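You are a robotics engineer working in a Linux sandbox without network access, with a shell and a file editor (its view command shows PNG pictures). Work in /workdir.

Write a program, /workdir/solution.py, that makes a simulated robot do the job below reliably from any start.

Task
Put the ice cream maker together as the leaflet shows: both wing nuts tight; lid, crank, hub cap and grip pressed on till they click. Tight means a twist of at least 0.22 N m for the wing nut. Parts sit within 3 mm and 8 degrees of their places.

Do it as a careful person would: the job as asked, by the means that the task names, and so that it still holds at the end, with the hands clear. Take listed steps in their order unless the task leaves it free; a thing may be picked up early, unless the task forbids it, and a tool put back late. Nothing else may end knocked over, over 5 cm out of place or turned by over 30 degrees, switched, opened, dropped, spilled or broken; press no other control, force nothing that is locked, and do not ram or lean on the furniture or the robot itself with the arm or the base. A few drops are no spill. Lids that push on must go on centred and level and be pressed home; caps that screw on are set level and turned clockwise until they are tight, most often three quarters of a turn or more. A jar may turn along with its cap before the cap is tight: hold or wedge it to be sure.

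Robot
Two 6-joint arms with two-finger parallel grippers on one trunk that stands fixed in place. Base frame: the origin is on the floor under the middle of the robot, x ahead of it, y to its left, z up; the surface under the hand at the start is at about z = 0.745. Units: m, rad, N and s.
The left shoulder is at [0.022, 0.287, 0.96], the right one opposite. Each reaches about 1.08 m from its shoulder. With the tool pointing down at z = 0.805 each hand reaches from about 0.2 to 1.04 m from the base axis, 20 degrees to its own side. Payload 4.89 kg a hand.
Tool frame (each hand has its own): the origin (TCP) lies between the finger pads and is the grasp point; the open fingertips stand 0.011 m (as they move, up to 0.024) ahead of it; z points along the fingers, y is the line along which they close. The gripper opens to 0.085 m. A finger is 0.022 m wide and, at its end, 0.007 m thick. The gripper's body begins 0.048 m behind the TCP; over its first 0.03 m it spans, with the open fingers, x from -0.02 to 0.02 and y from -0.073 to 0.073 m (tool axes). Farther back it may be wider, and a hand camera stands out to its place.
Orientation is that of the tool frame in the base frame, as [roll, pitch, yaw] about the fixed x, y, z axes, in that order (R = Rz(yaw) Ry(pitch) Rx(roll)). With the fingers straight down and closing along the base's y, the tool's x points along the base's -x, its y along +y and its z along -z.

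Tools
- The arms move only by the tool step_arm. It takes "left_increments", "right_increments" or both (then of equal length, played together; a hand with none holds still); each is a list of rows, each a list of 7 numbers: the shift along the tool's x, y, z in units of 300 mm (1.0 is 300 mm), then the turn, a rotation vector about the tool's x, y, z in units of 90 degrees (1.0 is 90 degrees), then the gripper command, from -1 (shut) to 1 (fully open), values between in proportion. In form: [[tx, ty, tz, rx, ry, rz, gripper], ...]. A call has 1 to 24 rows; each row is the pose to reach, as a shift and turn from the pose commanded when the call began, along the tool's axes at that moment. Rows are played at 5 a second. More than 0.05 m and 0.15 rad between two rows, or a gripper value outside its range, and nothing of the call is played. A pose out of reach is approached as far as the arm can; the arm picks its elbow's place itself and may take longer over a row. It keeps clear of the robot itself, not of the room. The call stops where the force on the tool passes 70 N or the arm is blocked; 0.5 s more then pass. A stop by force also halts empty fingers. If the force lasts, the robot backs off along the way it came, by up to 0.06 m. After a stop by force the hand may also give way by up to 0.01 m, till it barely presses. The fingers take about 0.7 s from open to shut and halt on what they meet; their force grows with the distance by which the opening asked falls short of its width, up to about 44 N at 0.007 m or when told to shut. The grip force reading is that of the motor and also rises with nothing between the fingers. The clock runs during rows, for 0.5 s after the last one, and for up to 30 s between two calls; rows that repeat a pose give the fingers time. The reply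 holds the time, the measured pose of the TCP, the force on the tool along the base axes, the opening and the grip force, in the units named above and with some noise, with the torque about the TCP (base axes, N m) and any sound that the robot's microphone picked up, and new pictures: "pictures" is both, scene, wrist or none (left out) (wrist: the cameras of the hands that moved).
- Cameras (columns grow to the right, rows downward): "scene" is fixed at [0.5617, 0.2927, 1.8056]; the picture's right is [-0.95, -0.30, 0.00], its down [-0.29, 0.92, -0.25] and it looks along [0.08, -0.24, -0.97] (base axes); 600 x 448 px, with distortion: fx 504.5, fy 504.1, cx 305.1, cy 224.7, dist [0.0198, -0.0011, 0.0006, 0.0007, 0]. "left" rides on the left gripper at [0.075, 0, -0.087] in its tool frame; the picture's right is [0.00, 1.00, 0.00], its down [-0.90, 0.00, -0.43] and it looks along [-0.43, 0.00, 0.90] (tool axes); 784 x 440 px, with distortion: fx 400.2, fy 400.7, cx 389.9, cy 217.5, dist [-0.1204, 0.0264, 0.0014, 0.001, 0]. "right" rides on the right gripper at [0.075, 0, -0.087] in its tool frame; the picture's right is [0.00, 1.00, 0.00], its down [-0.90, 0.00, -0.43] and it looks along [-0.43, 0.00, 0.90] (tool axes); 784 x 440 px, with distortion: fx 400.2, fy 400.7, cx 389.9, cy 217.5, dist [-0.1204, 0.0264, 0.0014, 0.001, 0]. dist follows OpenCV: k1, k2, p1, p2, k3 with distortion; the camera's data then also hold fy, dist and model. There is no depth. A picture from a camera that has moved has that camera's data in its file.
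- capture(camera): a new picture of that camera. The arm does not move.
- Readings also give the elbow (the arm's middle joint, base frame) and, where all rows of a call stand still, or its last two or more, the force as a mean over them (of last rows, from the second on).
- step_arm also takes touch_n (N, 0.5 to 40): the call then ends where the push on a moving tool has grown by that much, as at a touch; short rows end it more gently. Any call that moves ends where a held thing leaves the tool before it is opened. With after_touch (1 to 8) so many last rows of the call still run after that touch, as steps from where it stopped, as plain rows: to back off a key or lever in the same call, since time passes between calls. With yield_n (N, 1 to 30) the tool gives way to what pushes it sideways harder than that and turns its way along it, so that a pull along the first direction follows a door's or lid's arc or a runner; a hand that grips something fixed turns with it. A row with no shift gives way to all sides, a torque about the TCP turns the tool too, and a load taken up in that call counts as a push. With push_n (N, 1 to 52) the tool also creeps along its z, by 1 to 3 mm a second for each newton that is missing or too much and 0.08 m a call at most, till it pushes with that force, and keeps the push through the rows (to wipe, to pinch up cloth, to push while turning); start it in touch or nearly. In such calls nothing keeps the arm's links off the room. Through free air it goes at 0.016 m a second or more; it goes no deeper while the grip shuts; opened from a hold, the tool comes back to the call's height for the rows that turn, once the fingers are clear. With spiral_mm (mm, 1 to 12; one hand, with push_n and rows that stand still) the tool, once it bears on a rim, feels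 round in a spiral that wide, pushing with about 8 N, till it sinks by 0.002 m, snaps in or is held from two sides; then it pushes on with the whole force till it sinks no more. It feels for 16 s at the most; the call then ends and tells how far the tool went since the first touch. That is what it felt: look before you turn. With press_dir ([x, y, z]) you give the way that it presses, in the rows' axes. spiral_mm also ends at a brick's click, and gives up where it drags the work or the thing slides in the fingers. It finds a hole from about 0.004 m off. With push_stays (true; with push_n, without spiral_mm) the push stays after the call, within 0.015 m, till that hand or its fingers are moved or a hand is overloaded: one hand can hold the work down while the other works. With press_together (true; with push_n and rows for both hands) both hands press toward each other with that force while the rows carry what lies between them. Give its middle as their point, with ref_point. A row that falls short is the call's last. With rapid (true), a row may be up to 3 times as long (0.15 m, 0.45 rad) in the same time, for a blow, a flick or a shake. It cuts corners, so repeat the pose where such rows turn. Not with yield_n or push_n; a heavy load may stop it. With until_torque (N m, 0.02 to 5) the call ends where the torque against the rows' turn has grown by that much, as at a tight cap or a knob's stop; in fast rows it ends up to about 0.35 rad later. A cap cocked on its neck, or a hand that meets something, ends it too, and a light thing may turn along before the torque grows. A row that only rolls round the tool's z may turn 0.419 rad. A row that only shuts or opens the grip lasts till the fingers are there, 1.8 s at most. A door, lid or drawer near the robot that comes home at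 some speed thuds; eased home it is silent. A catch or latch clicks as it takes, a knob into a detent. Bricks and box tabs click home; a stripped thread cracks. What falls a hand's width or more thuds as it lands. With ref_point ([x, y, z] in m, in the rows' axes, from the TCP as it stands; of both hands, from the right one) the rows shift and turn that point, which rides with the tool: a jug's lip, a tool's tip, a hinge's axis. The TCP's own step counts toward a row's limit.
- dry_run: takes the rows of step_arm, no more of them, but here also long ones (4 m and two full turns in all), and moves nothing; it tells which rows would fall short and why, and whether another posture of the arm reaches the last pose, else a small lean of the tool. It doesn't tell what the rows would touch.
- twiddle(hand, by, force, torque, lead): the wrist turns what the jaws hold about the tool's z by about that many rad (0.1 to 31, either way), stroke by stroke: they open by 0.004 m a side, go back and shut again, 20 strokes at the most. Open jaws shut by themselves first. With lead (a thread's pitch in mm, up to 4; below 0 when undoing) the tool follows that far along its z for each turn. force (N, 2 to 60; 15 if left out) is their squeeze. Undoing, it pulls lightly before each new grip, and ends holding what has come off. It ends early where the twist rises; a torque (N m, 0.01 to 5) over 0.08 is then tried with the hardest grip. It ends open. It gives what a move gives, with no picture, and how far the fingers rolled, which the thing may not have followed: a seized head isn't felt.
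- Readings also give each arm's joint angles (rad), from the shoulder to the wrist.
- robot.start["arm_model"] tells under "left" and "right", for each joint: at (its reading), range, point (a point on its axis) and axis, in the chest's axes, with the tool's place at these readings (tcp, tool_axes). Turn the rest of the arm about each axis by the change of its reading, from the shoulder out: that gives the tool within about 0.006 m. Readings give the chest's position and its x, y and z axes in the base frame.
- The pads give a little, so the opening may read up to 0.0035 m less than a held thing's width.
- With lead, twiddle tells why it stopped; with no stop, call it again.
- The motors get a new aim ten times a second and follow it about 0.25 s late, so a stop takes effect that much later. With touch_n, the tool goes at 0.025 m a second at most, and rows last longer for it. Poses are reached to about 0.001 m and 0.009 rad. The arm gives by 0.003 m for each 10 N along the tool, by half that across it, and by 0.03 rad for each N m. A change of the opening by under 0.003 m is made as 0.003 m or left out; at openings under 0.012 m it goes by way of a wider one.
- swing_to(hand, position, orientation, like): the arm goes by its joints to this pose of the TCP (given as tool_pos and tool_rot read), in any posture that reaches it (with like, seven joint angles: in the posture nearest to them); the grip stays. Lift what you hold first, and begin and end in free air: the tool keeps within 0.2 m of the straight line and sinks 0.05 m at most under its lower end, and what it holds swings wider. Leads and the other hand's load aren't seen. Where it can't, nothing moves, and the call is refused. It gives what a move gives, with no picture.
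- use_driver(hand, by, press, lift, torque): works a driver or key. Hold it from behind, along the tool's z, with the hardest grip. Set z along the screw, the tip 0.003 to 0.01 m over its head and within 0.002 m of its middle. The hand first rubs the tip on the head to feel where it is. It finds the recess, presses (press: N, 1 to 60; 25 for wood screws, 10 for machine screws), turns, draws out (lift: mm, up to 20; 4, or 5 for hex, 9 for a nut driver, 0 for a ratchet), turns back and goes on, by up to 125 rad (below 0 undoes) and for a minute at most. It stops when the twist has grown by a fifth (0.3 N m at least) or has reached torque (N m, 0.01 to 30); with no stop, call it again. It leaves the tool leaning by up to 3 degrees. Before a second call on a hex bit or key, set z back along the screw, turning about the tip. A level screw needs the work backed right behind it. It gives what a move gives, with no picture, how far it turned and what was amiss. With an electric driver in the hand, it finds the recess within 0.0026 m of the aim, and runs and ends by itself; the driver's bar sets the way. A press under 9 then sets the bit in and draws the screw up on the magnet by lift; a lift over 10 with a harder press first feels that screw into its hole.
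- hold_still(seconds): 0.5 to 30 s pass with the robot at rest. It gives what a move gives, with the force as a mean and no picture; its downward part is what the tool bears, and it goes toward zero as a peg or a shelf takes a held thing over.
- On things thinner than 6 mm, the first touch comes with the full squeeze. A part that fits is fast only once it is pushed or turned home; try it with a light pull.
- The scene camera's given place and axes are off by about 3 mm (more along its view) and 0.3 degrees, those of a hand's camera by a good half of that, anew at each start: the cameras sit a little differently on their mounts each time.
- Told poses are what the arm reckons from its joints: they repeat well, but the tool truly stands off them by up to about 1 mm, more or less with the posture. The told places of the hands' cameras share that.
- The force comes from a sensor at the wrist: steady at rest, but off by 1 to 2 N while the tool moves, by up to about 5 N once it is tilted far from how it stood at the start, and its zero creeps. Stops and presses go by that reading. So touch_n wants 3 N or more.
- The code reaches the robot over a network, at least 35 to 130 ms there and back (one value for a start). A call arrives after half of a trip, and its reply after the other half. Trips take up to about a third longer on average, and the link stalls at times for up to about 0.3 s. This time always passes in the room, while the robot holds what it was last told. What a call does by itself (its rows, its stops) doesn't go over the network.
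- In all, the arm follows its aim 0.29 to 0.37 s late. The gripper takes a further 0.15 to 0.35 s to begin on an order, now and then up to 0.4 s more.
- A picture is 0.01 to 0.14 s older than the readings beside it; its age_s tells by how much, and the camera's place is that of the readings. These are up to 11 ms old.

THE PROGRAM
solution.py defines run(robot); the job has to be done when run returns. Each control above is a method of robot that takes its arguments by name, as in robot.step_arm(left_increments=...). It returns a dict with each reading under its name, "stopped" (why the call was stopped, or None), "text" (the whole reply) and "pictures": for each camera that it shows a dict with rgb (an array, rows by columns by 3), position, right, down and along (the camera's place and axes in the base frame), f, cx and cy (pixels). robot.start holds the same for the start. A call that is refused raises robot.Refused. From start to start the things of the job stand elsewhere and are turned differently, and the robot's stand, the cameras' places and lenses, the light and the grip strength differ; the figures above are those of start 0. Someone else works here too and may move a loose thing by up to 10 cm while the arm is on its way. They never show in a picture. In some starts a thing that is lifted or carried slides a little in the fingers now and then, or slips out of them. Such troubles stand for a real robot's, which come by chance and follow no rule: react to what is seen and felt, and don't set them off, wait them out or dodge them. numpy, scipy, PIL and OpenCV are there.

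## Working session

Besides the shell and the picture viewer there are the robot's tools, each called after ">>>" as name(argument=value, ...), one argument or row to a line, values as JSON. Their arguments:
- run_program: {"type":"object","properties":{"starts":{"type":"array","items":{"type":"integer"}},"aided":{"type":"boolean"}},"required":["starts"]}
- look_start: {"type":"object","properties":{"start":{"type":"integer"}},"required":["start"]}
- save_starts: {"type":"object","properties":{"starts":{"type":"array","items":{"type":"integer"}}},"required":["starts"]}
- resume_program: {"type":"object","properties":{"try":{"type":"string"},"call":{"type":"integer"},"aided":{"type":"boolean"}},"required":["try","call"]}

Start 0 reads:
time_s: 0.0
left_tool_pos: [0.5422, 0.1412, 1.0992]
left_tool_rot: [-3.141, 0.0, 3.14]
left_ft_force: [0.0, 0.0, 0.0]
left_ft_torque: [0.0, 0.0, 0.0]
left_gripper_width: 0.0851
left_finger_force: 0.1
left_joint angles: [0.281, 0.119, 0.0, 1.555, 1.676, 1.571, 0.279]
left_elbow: [0.1072, 0.3991, 1.382]
right_tool_pos: [0.5542, -0.2615, 1.0657]
right_tool_rot: [-3.141, 0.0, -3.141]
right_ft_force: [0.0, 0.0, 0.0]
right_ft_torque: [0.0, 0.0, 0.0]
right_gripper_width: 0.0851
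right_finger_force: 0.0
right_joint angles: [0.049, 0.04, 0.0, 1.728, 1.768, 1.571, 0.049]
right_elbow: [0.0771, -0.412, 1.385]
chest position: [0.0, 0.0002, 0.96]
chest axes: [[1.0, -0.0002, 0.0], [0.0002, 1.0, 0.0], [0.0, 0.0, 1.0]]
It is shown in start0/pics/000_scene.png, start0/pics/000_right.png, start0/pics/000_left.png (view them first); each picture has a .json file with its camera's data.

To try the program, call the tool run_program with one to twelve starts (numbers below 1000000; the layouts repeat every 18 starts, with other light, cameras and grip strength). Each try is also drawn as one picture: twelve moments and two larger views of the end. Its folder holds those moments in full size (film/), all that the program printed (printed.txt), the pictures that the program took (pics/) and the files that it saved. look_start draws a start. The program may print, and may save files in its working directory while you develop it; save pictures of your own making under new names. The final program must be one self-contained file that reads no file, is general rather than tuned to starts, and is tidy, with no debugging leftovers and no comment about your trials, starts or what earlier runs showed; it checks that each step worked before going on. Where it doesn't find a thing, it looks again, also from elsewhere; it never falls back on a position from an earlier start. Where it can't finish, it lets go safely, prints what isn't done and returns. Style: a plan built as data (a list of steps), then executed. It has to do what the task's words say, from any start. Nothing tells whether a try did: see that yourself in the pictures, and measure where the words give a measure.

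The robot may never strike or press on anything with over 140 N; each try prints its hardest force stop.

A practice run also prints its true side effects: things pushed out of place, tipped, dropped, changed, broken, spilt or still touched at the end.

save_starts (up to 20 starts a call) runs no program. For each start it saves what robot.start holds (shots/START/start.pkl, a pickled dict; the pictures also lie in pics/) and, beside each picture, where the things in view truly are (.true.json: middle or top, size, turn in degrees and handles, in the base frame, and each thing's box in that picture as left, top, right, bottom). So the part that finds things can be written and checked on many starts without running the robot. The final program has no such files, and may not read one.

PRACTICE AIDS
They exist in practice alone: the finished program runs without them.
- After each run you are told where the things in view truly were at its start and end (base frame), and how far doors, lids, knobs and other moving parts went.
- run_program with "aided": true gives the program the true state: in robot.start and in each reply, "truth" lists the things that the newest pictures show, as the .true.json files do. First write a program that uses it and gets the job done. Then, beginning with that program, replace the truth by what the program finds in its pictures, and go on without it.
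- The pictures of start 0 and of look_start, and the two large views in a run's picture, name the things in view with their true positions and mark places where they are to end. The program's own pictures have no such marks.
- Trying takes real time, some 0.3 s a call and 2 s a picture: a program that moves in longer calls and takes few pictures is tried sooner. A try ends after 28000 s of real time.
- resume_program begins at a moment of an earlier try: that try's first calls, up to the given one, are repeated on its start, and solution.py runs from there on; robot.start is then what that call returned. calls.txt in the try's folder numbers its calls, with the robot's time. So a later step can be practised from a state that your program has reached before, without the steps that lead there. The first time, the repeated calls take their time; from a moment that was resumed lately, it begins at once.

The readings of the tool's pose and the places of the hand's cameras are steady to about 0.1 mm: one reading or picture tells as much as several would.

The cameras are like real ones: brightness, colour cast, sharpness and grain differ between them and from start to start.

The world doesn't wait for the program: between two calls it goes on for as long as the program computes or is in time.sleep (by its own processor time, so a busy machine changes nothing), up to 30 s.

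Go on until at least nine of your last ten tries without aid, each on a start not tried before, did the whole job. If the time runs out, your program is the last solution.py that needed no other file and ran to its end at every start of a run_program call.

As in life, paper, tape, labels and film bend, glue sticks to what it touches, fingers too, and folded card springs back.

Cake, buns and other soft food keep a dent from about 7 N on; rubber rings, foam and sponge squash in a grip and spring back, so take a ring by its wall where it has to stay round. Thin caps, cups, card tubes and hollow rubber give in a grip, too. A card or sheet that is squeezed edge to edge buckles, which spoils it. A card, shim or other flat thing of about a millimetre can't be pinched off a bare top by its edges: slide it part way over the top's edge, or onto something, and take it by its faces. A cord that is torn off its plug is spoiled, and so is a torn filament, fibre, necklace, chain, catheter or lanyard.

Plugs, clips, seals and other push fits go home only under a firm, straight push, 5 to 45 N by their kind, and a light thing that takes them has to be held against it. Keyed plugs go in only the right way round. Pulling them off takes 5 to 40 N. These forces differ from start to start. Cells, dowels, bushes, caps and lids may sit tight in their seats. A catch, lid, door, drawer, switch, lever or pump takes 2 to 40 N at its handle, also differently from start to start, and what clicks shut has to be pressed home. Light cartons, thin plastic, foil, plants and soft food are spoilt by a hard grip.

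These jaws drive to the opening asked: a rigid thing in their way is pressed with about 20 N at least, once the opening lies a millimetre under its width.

```bash
cd /workdir; ls -laR . | head -50; cat start0/pics/*.json; nproc; free -g; python3 -V; python3 -c "import cv2, numpy, scipy; print(cv2.__version__, numpy.__version__, scipy.__version__)"; pip list 2>/dev/null
```

```text
.:
total 16
drwxr-xr-x  4 agent agent 4096 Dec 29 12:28 .
drwxr-xr-x 22 root  root  4096 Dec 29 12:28 ..
drwxr-xr-x  2 agent agent 4096 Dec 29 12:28 pics
drwxr-xr-x  3 agent agent 4096 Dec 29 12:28 start0

./pics:
total 8
drwxr-xr-x 2 agent agent 4096 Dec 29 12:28 .
drwxr-xr-x 4 agent agent 4096 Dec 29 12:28 ..

./start0:
total 12
drwxr-xr-x 3 agent agent 4096 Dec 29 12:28 .
drwxr-xr-x 4 agent agent 4096 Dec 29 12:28 ..
drwxr-xr-x 2 agent agent 4096 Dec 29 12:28 pics

./start0/pics:
total 1516
drwxr-xr-x 2 agent agent   4096 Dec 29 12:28 .
drwxr-xr-x 3 agent agent   4096 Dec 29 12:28 ..
-rw-r--r-- 1 agent agent    273 Jan  1  1970 000_left.json
-rw-r--r-- 1 agent agent 519266 Jan  1  1970 000_left.png
-rw-r--r-- 1 agent agent    271 Jan  1  1970 000_right.json
-rw-r--r-- 1 agent agent 529859 Jan  1  1970 000_right.png
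-rw-r--r-- 1 agent agent    277 Jan  1  1970 000_scene.json
-rw-r--r-- 1 agent agent 478454 Jan  1  1970 000_scene.png
{"position": [0.4675, 0.141, 1.1865], "right": [0.0019, 1.0, -0.0007], "down": [0.9022, -0.0015, 0.4315], "along": [0.4315, -0.0015, -0.9022], "f": 400.2, "cx": 389.9, "cy": 217.5, "fy": 400.7, "dist": [-0.1204, 0.0264, 0.0014, 0.001, 0], "model": "radial", "age_s": 0.033}{"position": [0.4796, -0.2622, 1.1529], "right": [0.0008, 1.0, 0.0], "down": [0.9021, -0.0008, 0.4316], "along": [0.4316, -0.0004, -0.9021], "f": 400.2, "cx": 389.9, "cy": 217.5, "fy": 400.7, "dist": [-0.1204, 0.0264, 0.0014, 0.001, 0], "model": "radial", "age_s": 0.044}{"position": [0.5617, 0.2927, 1.8056], "right": [-0.9532, -0.3023, 0.0], "down": [-0.2929, 0.9234, -0.2483], "along": [0.0751, -0.2367, -0.9687], "f": 504.5, "cx": 305.1, "cy": 224.7, "fy": 504.1, "dist": [0.0198, -0.0011, 0.0006, 0.0007, 0], "model": "radial", "age_s": 0.014}2
               total        used        free      shared  buff/cache   available
Mem:               3           0           3           0           0           3
Swap:              0           0           0
Python 3.13.15
4.12.0 2.3.5 1.16.1
```

View /workdir/start0/pics/000_scene.png

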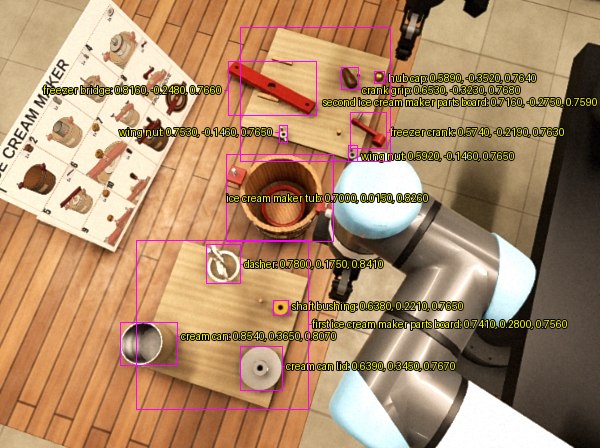

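View /workdir/start0/pics/000_right.png

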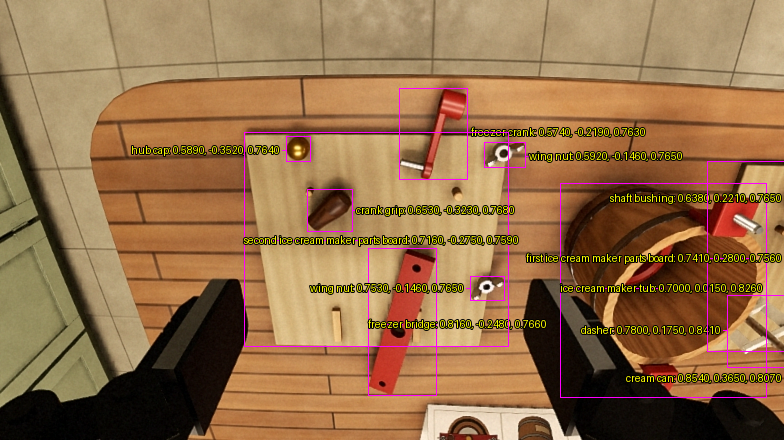

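View /workdir/start0/pics/000_left.png

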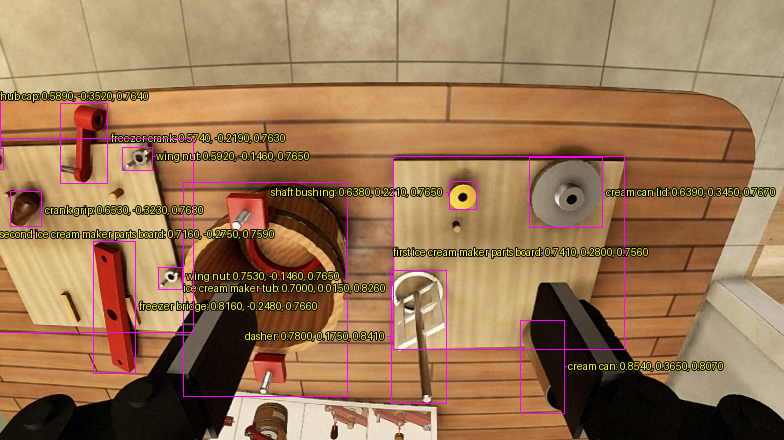

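>>> save_starts(
  starts=[0,1,2,3,4,5,6,7,8,9,10,11,12,13,14,15,16,17],
)

```text
shots/0: start.pkl, pics/000_scene.true.json, pics/000_right.true.json, pics/000_left.true.json
shots/1: start.pkl, pics/000_scene.true.json, pics/000_right.true.json, pics/000_left.true.json
shots/2: start.pkl, pics/000_scene.true.json, pics/000_right.true.json, pics/000_left.true.json
shots/3: start.pkl, pics/000_scene.true.json, pics/000_right.true.json, pics/000_left.true.json
shots/4: start.pkl, pics/000_scene.true.json, pics/000_right.true.json, pics/000_left.true.json
shots/5: start.pkl, pics/000_scene.true.json, pics/000_right.true.json, pics/000_left.true.json
shots/6: start.pkl, pics/000_scene.true.json, pics/000_right.true.json, pics/000_left.true.json
shots/7: start.pkl, pics/000_scene.true.json, pics/000_right.true.json, pics/000_left.true.json
shots/8: start.pkl, pics/000_scene.true.json, pics/000_right.true.json, pics/000_left.true.json
shots/9: start.pkl, pics/000_scene.true.json, pics/000_right.true.json, pics/000_left.true.json
shots/10: start.pkl, pics/000_scene.true.json, pics/000_right.true.json, pics/000_left.true.json
shots/11: start.pkl, pics/000_scene.true.json, pics/000_right.true.json, pics/000_left.true.json
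shots/12: start.pkl, pics/000_scene.true.json, pics/000_right.true.json, pics/000_left.true.json
shots/13: start.pkl, pics/000_scene.true.json, pics/000_right.true.json, pics/000_left.true.json
shots/14: start.pkl, pics/000_scene.true.json, pics/000_right.true.json, pics/000_left.true.json
shots/15: start.pkl, pics/000_scene.true.json, pics/000_right.true.json, pics/000_left.true.json
shots/16: start.pkl, pics/000_scene.true.json, pics/000_right.true.json, pics/000_left.true.json
shots/17: start.pkl, pics/000_scene.true.json, pics/000_right.true.json, pics/000_left.true.json
```

```bash
cd /workdir; ls -R shots/0; python3 -c "
import json
for c in ['scene','right','left']:
    d=json.load(open(f'shots/0/pics/000_{c}.true.json'))
    print(c)
    if isinstance(d,list):
        for t in d: print('  ',t)
    else: print(json.dumps(d)[:5000])
import pickle
s=pickle.load(open('shots/0/start.pkl','rb'))
for k,v in s.items():
    if k=='pictures':
        for c,p in v.items(): print(c,{a:(b if a!='rgb' else b.shape) for a,b in p.items()})
    else: print(k,':',v)
"
```

```text
shots/0:
pics
start.pkl

shots/0/pics:
000_left.json
000_left.png
000_left.true.json
000_right.json
000_right.png
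000_right.true.json
000_scene.json
000_scene.png
000_scene.true.json
scene
{"time_s": 0.0, "things": [{"name": "ice cream maker tub", "centre": [0.7, 0.015, 0.826], "size": [0.216, 0.16, 0.163], "yaw": 178.0, "tilt": 0, "foot_top_z": [0.745, 0.908], "box": [226, 154, 333, 241]}, {"name": "cream can", "centre": [0.854, 0.365, 0.807], "size": [0.076, 0.076, 0.105], "yaw": 26.0, "tilt": 0, "foot_top_z": [0.755, 0.86], "box": [120, 322, 177, 365]}, {"name": "dasher", "centre": [0.78, 0.175, 0.841], "size": [0.068, 0.068, 0.172], "yaw": 124.0, "tilt": 0, "foot_top_z": [0.755, 0.927], "box": [206, 244, 240, 283]}, {"name": "freezer bridge", "centre": [0.816, -0.248, 0.766], "size": [0.216, 0.034, 0.012], "yaw": 168.0, "tilt": 17, "foot_top_z": [0.755, 0.776], "box": [228, 61, 316, 115]}, {"name": "shaft bushing", "centre": [0.638, 0.221, 0.765], "size": [0.03, 0.03, 0.021], "yaw": -131.0, "tilt": 0, "foot_top_z": [0.755, 0.776], "box": [273, 300, 288, 315]}, {"name": "cream can lid", "centre": [0.639, 0.345, 0.767], "size": [0.084, 0.084, 0.024], "yaw": 5.0, "tilt": 0, "foot_top_z": [0.755, 0.779], "box": [240, 346, 282, 390]}, {"name": "wing nut", "centre": [0.753, -0.146, 0.765], "size": [0.043, 0.018, 0.02], "yaw": -55.0, "tilt": 0, "foot_top_z": [0.755, 0.775], "box": [279, 125, 287, 142]}, {"name": "wing nut", "centre": [0.592, -0.146, 0.765], "size": [0.043, 0.018, 0.02], "yaw": 120.0, "tilt": 0, "foot_top_z": [0.755, 0.775], "box": [348, 145, 357, 161]}, {"name": "freezer crank", "centre": [0.574, -0.219, 0.763], "size": [0.09, 0.026, 0.046], "yaw": -14.0, "tilt": 92, "foot_top_z": [0.742, 0.783], "box": [350, 112, 386, 148]}, {"name": "hub cap", "centre": [0.589, -0.352, 0.764], "size": [0.022, 0.022, 0.018], "yaw": -22.0, "tilt": 0, "foot_top_z": [0.755, 0.773], "box":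 [374, 71, 384, 83]}, {"name": "crank grip", "centre": [0.653, -0.323, 0.768], "size": [0.027, 0.027, 0.05], "yaw": -130.0, "tilt": 86, "foot_top_z": [0.748, 0.787], "box": [341, 67, 358, 89]}, {"name": "second ice cream maker parts board", "centre": [0.716, -0.275, 0.759], "size": [0.27, 0.28, 0.028], "yaw": -91.0, "tilt": 0, "foot_top_z": [0.745, 0.773], "box": [240, 27, 390, 161]}, {"name": "first ice cream maker parts board", "centre": [0.741, 0.28, 0.756], "size": [0.27, 0.28, 0.023], "yaw": -90.0, "tilt": 0, "foot_top_z": [0.745, 0.768], "box": [136, 240, 308, 409]}]}
right
{"time_s": 0.0, "things": [{"name": "ice cream maker tub", "centre": [0.7, 0.015, 0.826], "size": [0.216, 0.16, 0.163], "yaw": 178.0, "tilt": 0, "foot_top_z": [0.745, 0.908], "box": [560, 183, 766, 397]}, {"name": "cream can", "centre": [0.854, 0.365, 0.807], "size": [0.076, 0.076, 0.105], "yaw": 26.0, "tilt": 0, "foot_top_z": [0.755, 0.86], "box": [789, 330, 795, 350]}, {"name": "dasher", "centre": [0.78, 0.175, 0.841], "size": [0.068, 0.068, 0.172], "yaw": 124.0, "tilt": 0, "foot_top_z": [0.755, 0.927], "box": [727, 295, 796, 367]}, {"name": "freezer bridge", "centre": [0.816, -0.248, 0.766], "size": [0.216, 0.034, 0.012], "yaw": 168.0, "tilt": 17, "foot_top_z": [0.755, 0.776], "box": [368, 248, 436, 395]}, {"name": "shaft bushing", "centre": [0.638, 0.221, 0.765], "size": [0.03, 0.03, 0.021], "yaw": -131.0, "tilt": 0, "foot_top_z": [0.755, 0.776], "box": [787, 188, 796, 211]}, {"name": "cream can lid", "centre": [0.639, 0.345, 0.767], "size": [0.084, 0.084, 0.024], "yaw": 5.0, "tilt": 0, "foot_top_z": [0.755, 0.779]}, {"name": "wing nut", "centre": [0.753, -0.146, 0.765], "size": [0.043, 0.018, 0.02], "yaw": -55.0, "tilt": 0, "foot_top_z": [0.755, 0.775], "box": [470, 276, 504, 300]}, {"name":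 "wing nut", "centre": [0.592, -0.146, 0.765], "size": [0.043, 0.018, 0.02], "yaw": 120.0, "tilt": 0, "foot_top_z": [0.755, 0.775], "box": [484, 142, 525, 167]}, {"name": "freezer crank", "centre": [0.574, -0.219, 0.763], "size": [0.09, 0.026, 0.046], "yaw": -14.0, "tilt": 92, "foot_top_z": [0.742, 0.783], "box": [399, 88, 467, 179]}, {"name": "hub cap", "centre": [0.589, -0.352, 0.764], "size": [0.022, 0.022, 0.018], "yaw": -22.0, "tilt": 0, "foot_top_z": [0.755, 0.773], "box": [286, 136, 310, 161]}, {"name": "crank grip", "centre": [0.653, -0.323, 0.768], "size": [0.027, 0.027, 0.05], "yaw": -130.0, "tilt": 86, "foot_top_z": [0.748, 0.787], "box": [307, 189, 352, 231]}, {"name": "second ice cream maker parts board", "centre": [0.716, -0.275, 0.759], "size": [0.27, 0.28, 0.028], "yaw": -91.0, "tilt": 0, "foot_top_z": [0.745, 0.773], "box": [244, 132, 508, 346]}, {"name": "first ice cream maker parts board", "centre": [0.741, 0.28, 0.756], "size": [0.27, 0.28, 0.023], "yaw": -90.0, "tilt": 0, "foot_top_z": [0.745, 0.768], "box": [707, 161, 796, 351]}]}
left
{"time_s": 0.0, "things": [{"name": "ice cream maker tub", "centre": [0.7, 0.015, 0.826], "size": [0.216, 0.16, 0.163], "yaw": 178.0, "tilt": 0, "foot_top_z": [0.745, 0.908], "box": [183, 182, 347, 396]}, {"name": "cream can", "centre": [0.854, 0.365, 0.807], "size": [0.076, 0.076, 0.105], "yaw": 26.0, "tilt": 0, "foot_top_z": [0.755, 0.86], "box": [520, 320, 564, 413]}, {"name": "dasher", "centre": [0.78, 0.175, 0.841], "size": [0.068, 0.068, 0.172], "yaw": 124.0, "tilt": 0, "foot_top_z": [0.755, 0.927], "box": [391, 270, 446, 403]}, {"name": "freezer bridge", "centre": [0.816, -0.248, 0.766], "size": [0.216, 0.034, 0.012], "yaw": 168.0, "tilt": 17, "foot_top_z": [0.755, 0.776], "box": [93, 241, 135, 373]}, {"name":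 "shaft bushing", "centre": [0.638, 0.221, 0.765], "size": [0.03, 0.03, 0.021], "yaw": -131.0, "tilt": 0, "foot_top_z": [0.755, 0.776], "box": [449, 181, 476, 209]}, {"name": "cream can lid", "centre": [0.639, 0.345, 0.767], "size": [0.084, 0.084, 0.024], "yaw": 5.0, "tilt": 0, "foot_top_z": [0.755, 0.779], "box": [529, 157, 602, 227]}, {"name": "wing nut", "centre": [0.753, -0.146, 0.765], "size": [0.043, 0.018, 0.02], "yaw": -55.0, "tilt": 0, "foot_top_z": [0.755, 0.775], "box": [158, 267, 182, 289]}, {"name": "wing nut", "centre": [0.592, -0.146, 0.765], "size": [0.043, 0.018, 0.02], "yaw": 120.0, "tilt": 0, "foot_top_z": [0.755, 0.775], "box": [122, 147, 152, 170]}, {"name": "freezer crank", "centre": [0.574, -0.219, 0.763], "size": [0.09, 0.026, 0.046], "yaw": -14.0, "tilt": 92, "foot_top_z": [0.742, 0.783], "box": [60, 103, 107, 183]}, {"name": "hub cap", "centre": [0.589, -0.352, 0.764], "size": [0.022, 0.022, 0.018], "yaw": -22.0, "tilt": 0, "foot_top_z": [0.755, 0.773], "box": [-13, 148, 3, 169]}, {"name": "crank grip", "centre": [0.653, -0.323, 0.768], "size": [0.027, 0.027, 0.05], "yaw": -130.0, "tilt": 86, "foot_top_z": [0.748, 0.787], "box": [10, 191, 41, 226]}, {"name": "second ice cream maker parts board", "centre": [0.716, -0.275, 0.759], "size": [0.27, 0.28, 0.028], "yaw": -91.0, "tilt": 0, "foot_top_z": [0.745, 0.773], "box": [-12, 138, 193, 332]}, {"name": "first ice cream maker parts board", "centre": [0.741, 0.28, 0.756], "size": [0.27, 0.28, 0.023], "yaw": -90.0, "tilt": 0, "foot_top_z": [0.745, 0.768], "box": [393, 156, 624, 349]}]}
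stopped : None
text : time_s: 0.0
left_tool_pos: [0.5422, 0.1412, 1.0992]
left_tool_rot: [-3.141, 0.0, 3.14]
left_ft_force: [0.0, 0.0, 0.0]
left_ft_torque: [0.0, 0.0, 0.0]
left_gripper_width: 0.0851
left_finger_force: 0.1
left_joint angles: [0.281, 0.119, 0.0, 1.555, 1.676, 1.571, 0.279]
left_elbow: [0.1072, 0.3991, 1.382]
right_tool_pos: [0.5542, -0.2615, 1.0657]
right_tool_rot: [-3.141, 0.0, -3.141]
right_ft_force: [0.0, 0.0, 0.0]
right_ft_torque: [0.0, 0.0, 0.0]
right_gripper_width: 0.0851
right_finger_force: 0.0
right_joint angles: [0.049, 0.04, 0.0, 1.728, 1.768, 1.571, 0.049]
right_elbow: [0.0771, -0.412, 1.385]
chest position: [0.0, 0.0002, 0.96]
chest axes: [[1.0, -0.0002, 0.0], [0.0002, 1.0, 0.0], [0.0, 0.0, 1.0]]
time_s : 0.0
left_tool_pos : [0.5422, 0.1412, 1.0992]
left_tool_rot : [-3.141, 0.0, 3.14]
left_ft_force : [0.0, 0.0, 0.0]
left_ft_torque : [0.0, 0.0, 0.0]
left_gripper_width : 0.0851
left_finger_force : 0.1
left_joint angles : [0.281, 0.119, 0.0, 1.555, 1.676, 1.571, 0.279]
left_elbow : [0.1072, 0.3991, 1.382]
right_tool_pos : [0.5542, -0.2615, 1.0657]
right_tool_rot : [-3.141, 0.0, -3.141]
right_ft_force : [0.0, 0.0, 0.0]
right_ft_torque : [0.0, 0.0, 0.0]
right_gripper_width : 0.0851
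right_finger_force : 0.0
right_joint angles : [0.049, 0.04, 0.0, 1.728, 1.768, 1.571, 0.049]
right_elbow : [0.0771, -0.412, 1.385]
chest position : [0.0, 0.0002, 0.96]
chest axes : [[1.0, -0.0002, 0.0], [0.0002, 1.0, 0.0], [0.0, 0.0, 1.0]]
scene {'position': array([0.5617, 0.2927, 1.8056]), 'right': array([-0.9532, -0.3023,  0.    ]), 'down': array([-0.2929,  0.9234, -0.2483]), 'along': array([ 0.0751, -0.2367, -0.9687]), 'f': 504.5, 'cx': 305.1, 'cy': 224.7, 'fy': 504.1, 'dist': array([ 0.0198, -0.0011,  0.0006,  0.0007,  0.    ]), 'model': 'radial', 'age_s': 0.014, 'rgb': (448, 600, 3)}
right {'position': array([ 0.4796, -0.2622,  1.1529]), 'right': array([8.e-04, 1.e+00, 0.e+00]), 'down': array([ 9.021e-01, -8.000e-04,  4.316e-01]), 'along': array([ 4.316e-01, -4.000e-04, -9.021e-01]), 'f': 400.2, 'cx': 389.9, 'cy': 217.5, 'fy': 400.7, 'dist': array([-0.1204,  0.0264,  0.0014,  0.001 ,  0.    ]), 'model': 'radial', 'age_s': 0.044, 'rgb': (440, 784, 3)}
left {'position': array([0.4675, 0.141 , 1.1865]), 'right': array([ 1.9e-03,  1.0e+00, -7.0e-04]), 'down': array([ 0.9022, -0.0015,  0.4315]), 'along': array([ 0.4315, -0.0015, -0.9022]), 'f': 400.2, 'cx': 389.9, 'cy': 217.5, 'fy': 400.7, 'dist': array([-0.1204,  0.0264,  0.0014,  0.001 ,  0.    ]), 'model': 'radial', 'age_s': 0.033, 'rgb': (440, 784, 3)}
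arm_model : {'left': {'at': [0.28082, 0.11938, 0.0, 1.55579, 1.67569, 1.57027, 0.27943], 'range': [[-2.96706, 2.96706], [-1.65806, 1.95477], [0.0, 0.0], [0.03491, 2.86234], [-1.15192, 4.76475], [-2.96706, 2.96706], [-3.05433, 3.05433]], 'point': [[0.06, 0.42, 0.0], [0.0218, 0.2874, 0.0], [0.0218, 0.2874, 0.0], [0.1067, 0.3992, 0.422], [0.4813, 0.2912, 0.3811], [0.4461, 0.1692, 0.3811], [0.5422, 0.1414, 0.2812]], 'axis': [[0.0, 0.0, -1.0], [0.2771, 0.9608, 0.0], [0.0, 0.0, 0.0], [0.2771, 0.9608, 0.0], [-0.2771, -0.9608, 0.0], [0.9608, -0.2771, 0.0005], [-0.0003, 0.0006, 1.0]], 'slides': [False, False, False, False, False, False, False], 'tcp': [0.5423, 0.1413, 0.1391], 'tool_axes': [[-1.0, 0.0014, -0.0003], [0.0014, 1.0, -0.0006], [0.0003, -0.0006, -1.0]]}, 'right': {'at': [0.04922, 0.03997, 0.0, 1.72823, 1.76854, 1.57027, 0.04922], 'range': [[-2.96706, 2.96706], [-1.65806, 1.95477], [0.0, 0.0], [0.03491, 2.86234], [-1.15192, 4.76475], [-2.96706, 2.96706], [-3.05433, 3.05433]], 'point': [[0.06, -0.42, 0.0], [0.0532, -0.2822, 0.0], [0.0532, -0.2822, 0.0], [0.0766, -0.4122, 0.4247], [0.4606, -0.3933, 0.3478], [0.4543, -0.2664, 0.3478], [0.5542, -0.2615, 0.2478]], 'axis': [[0.0, 0.0, 1.0], [-0.0492, 0.9988, 0.0], [0.0, 0.0, 0.0], [-0.0492, 0.9988, 0.0], [0.0492, -0.9988, 0.0], [-0.9988, -0.0492, -0.0002], [0.0002, 0.0005, -1.0]], 'slides': [False, False, False, False, False, False, False], 'tcp': [0.5542, -0.2614, 0.1057], 'tool_axes': [[-1.0, 0.0001, -0.0002], [0.0001, 1.0, 0.0005], [0.0002, 0.0005, -1.0]]}}
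```

```bash
cd /workdir; cat > montage.py <<'E'
import sys, cv2, numpy as np
def montage(files, cols, out, scale=1.0):
    ims=[cv2.imread(f) if isinstance(f,str) else f for f in files]
    if scale!=1: ims=[cv2.resize(i,None,fx=scale,fy=scale,interpolation=cv2.INTER_AREA if scale<1 else cv2.INTER_CUBIC) for i in ims]
    h=max(i.shape[0] for i in ims); w=max(i.shape[1] for i in ims)
    rows=(len(ims)+cols-1)//cols
    M=np.zeros((rows*h,cols*w,3),np.uint8)
    for k,i in enumerate(ims):
        M[(k//cols)*h:(k//cols)*h+i.shape[0],(k%cols)*w:(k%cols)*w+i.shape[1]]=i
    cv2.imwrite(out,M)
if __name__=='__main__':
    montage(sys.argv[4:],int(sys.argv[2]),sys.argv[1],float(sys.argv[3]))
E
mkdir -p v; python3 montage.py v/a.png 3 1 shots/{0,1,2,3,4,5,6,7,8}/pics/000_scene.png; python3 montage.py v/b.png 3 1 shots/{9,10,11,12,13,14,15,16,17}/pics/000_scene.png
python3 - <<'E'
import json
for s in range(18):
    d={}
    for c in ['scene','right','left']:
        for i,t in enumerate(json.load(open(f'/workdir/shots/{s}/pics/000_{c}.true.json'))['things']):
            d[(t['name'],tuple(t['centre']))]=t
    print('start',s)
    for k,t in d.items(): print('   %-12s'%t['name'][-14:],t['centre'],t['size'] if s<3 else '',t['yaw'],t['tilt'],t['foot_top_z'])
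    if s>=3: break
E
```

```text
start 0
   ream maker tub [0.7, 0.015, 0.826] [0.216, 0.16, 0.163] 178.0 0 [0.745, 0.908]
   cream can    [0.854, 0.365, 0.807] [0.076, 0.076, 0.105] 26.0 0 [0.755, 0.86]
   dasher       [0.78, 0.175, 0.841] [0.068, 0.068, 0.172] 124.0 0 [0.755, 0.927]
   freezer bridge [0.816, -0.248, 0.766] [0.216, 0.034, 0.012] 168.0 17 [0.755, 0.776]
   shaft bushing [0.638, 0.221, 0.765] [0.03, 0.03, 0.021] -131.0 0 [0.755, 0.776]
   cream can lid [0.639, 0.345, 0.767] [0.084, 0.084, 0.024] 5.0 0 [0.755, 0.779]
   wing nut     [0.753, -0.146, 0.765] [0.043, 0.018, 0.02] -55.0 0 [0.755, 0.775]
   wing nut     [0.592, -0.146, 0.765] [0.043, 0.018, 0.02] 120.0 0 [0.755, 0.775]
   freezer crank [0.574, -0.219, 0.763] [0.09, 0.026, 0.046] -14.0 92 [0.742, 0.783]
   hub cap      [0.589, -0.352, 0.764] [0.022, 0.022, 0.018] -22.0 0 [0.755, 0.773]
   crank grip   [0.653, -0.323, 0.768] [0.027, 0.027, 0.05] -130.0 86 [0.748, 0.787]
   er parts board [0.716, -0.275, 0.759] [0.27, 0.28, 0.028] -91.0 0 [0.745, 0.773]
   er parts board [0.741, 0.28, 0.756] [0.27, 0.28, 0.023] -90.0 0 [0.745, 0.768]
start 1
   ream maker tub [0.72, 0.147, 0.826] [0.216, 0.16, 0.163] -30.0 0 [0.745, 0.908]
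   cream can    [0.817, 0.509, 0.807] [0.076, 0.076, 0.105] 69.0 0 [0.755, 0.86]
   dasher       [0.886, 0.375, 0.841] [0.068, 0.068, 0.172] -152.0 0 [0.755, 0.927]
   freezer bridge [0.87, -0.14, 0.769] [0.216, 0.034, 0.012] -90.0 0 [0.763, 0.775]
   shaft bushing [0.711, 0.371, 0.765] [0.03, 0.03, 0.021] -30.0 0 [0.755, 0.776]
   cream can lid [0.629, 0.569, 0.765] [0.084, 0.084, 0.024] 26.0 12 [0.742, 0.789]
   wing nut     [0.751, -0.019, 0.765] [0.043, 0.018, 0.02] 168.0 0 [0.755, 0.775]
   wing nut     [0.748, -0.112, 0.765] [0.043, 0.018, 0.02] -177.0 0 [0.755, 0.775]
   freezer crank [0.69, -0.088, 0.777] [0.09, 0.026, 0.046] -90.0 3 [0.751, 0.802]
   hub cap      [0.726, -0.166, 0.764] [0.022, 0.022, 0.018] 85.0 0 [0.755, 0.773]
   crank grip   [0.736, -0.325, 0.758] [0.027, 0.027, 0.05] -133.0 87 [0.741, 0.774]
   er parts board [0.77, -0.14, 0.759] [0.27, 0.28, 0.028] -90.0 0 [0.745, 0.773]
   er parts board [0.767, 0.459, 0.756] [0.27, 0.28, 0.023] -95.0 0 [0.745, 0.768]
start 2
   ream maker tub [0.767, 0.004, 0.826] [0.216, 0.16, 0.163] -111.0 0 [0.745, 0.908]
   cream can    [0.755, 0.349, 0.807] [0.076, 0.076, 0.105] 38.0 0 [0.755, 0.86]
   dasher       [0.815, 0.226, 0.841] [0.068, 0.068, 0.172] 68.0 0 [0.755, 0.927]
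   freezer bridge [0.845, -0.292, 0.769] [0.216, 0.034, 0.012] -92.0 0 [0.763, 0.775]
   shaft bushing [0.694, 0.202, 0.765] [0.03, 0.03, 0.021] -80.0 0 [0.755, 0.776]
   cream can lid [0.626, 0.359, 0.766] [0.084, 0.084, 0.024] -47.0 13 [0.741, 0.792]
   wing nut     [0.73, -0.164, 0.765] [0.043, 0.018, 0.02] 167.0 0 [0.755, 0.775]
   wing nut     [0.681, -0.185, 0.765] [0.043, 0.018, 0.02] -104.0 0 [0.755, 0.775]
   freezer crank [0.594, -0.227, 0.762] [0.09, 0.026, 0.046] -40.0 90 [0.743, 0.78]
   hub cap      [0.691, -0.435, 0.758] [0.022, 0.022, 0.018] -55.0 33 [0.743, 0.774]
   crank grip   [0.662, -0.312, 0.768] [0.027, 0.027, 0.05] 79.0 86 [0.748, 0.787]
   er parts board [0.77, 0.29, 0.756] [0.27, 0.28, 0.023] -90.0 0 [0.745, 0.768]
   er parts board [0.745, -0.289, 0.759] [0.27, 0.28, 0.028] -92.0 0 [0.745, 0.773]
start 3
   ream maker tub [0.69, -0.05, 0.826]  -90.0 0 [0.745, 0.908]
   cream can    [0.687, 0.374, 0.805]  -8.0 14 [0.743, 0.866]
   dasher       [0.803, 0.122, 0.841]  -126.0 0 [0.755, 0.927]
   freezer bridge [0.776, -0.331, 0.767]  -107.0 21 [0.745, 0.789]
   shaft bushing [0.555, 0.104, 0.765]  -29.0 0 [0.755, 0.776]
   cream can lid [0.578, 0.317, 0.767]  97.0 0 [0.755, 0.779]
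   wing nut     [0.557, -0.323, 0.765]  -175.0 0 [0.755, 0.775]
   wing nut     [0.603, -0.353, 0.765]  -84.0 0 [0.755, 0.775]
   freezer crank [0.555, -0.211, 0.764]  -96.0 90 [0.748, 0.78]
   hub cap      [0.654, -0.47, 0.764]  -77.0 0 [0.755, 0.773]
   crank grip   [0.555, -0.382, 0.768]  169.0 87 [0.753, 0.783]
   er parts board [0.665, 0.22, 0.756]  -89.0 0 [0.745, 0.768]
   er parts board [0.644, -0.337, 0.759]  -92.0 0 [0.745, 0.773]
```

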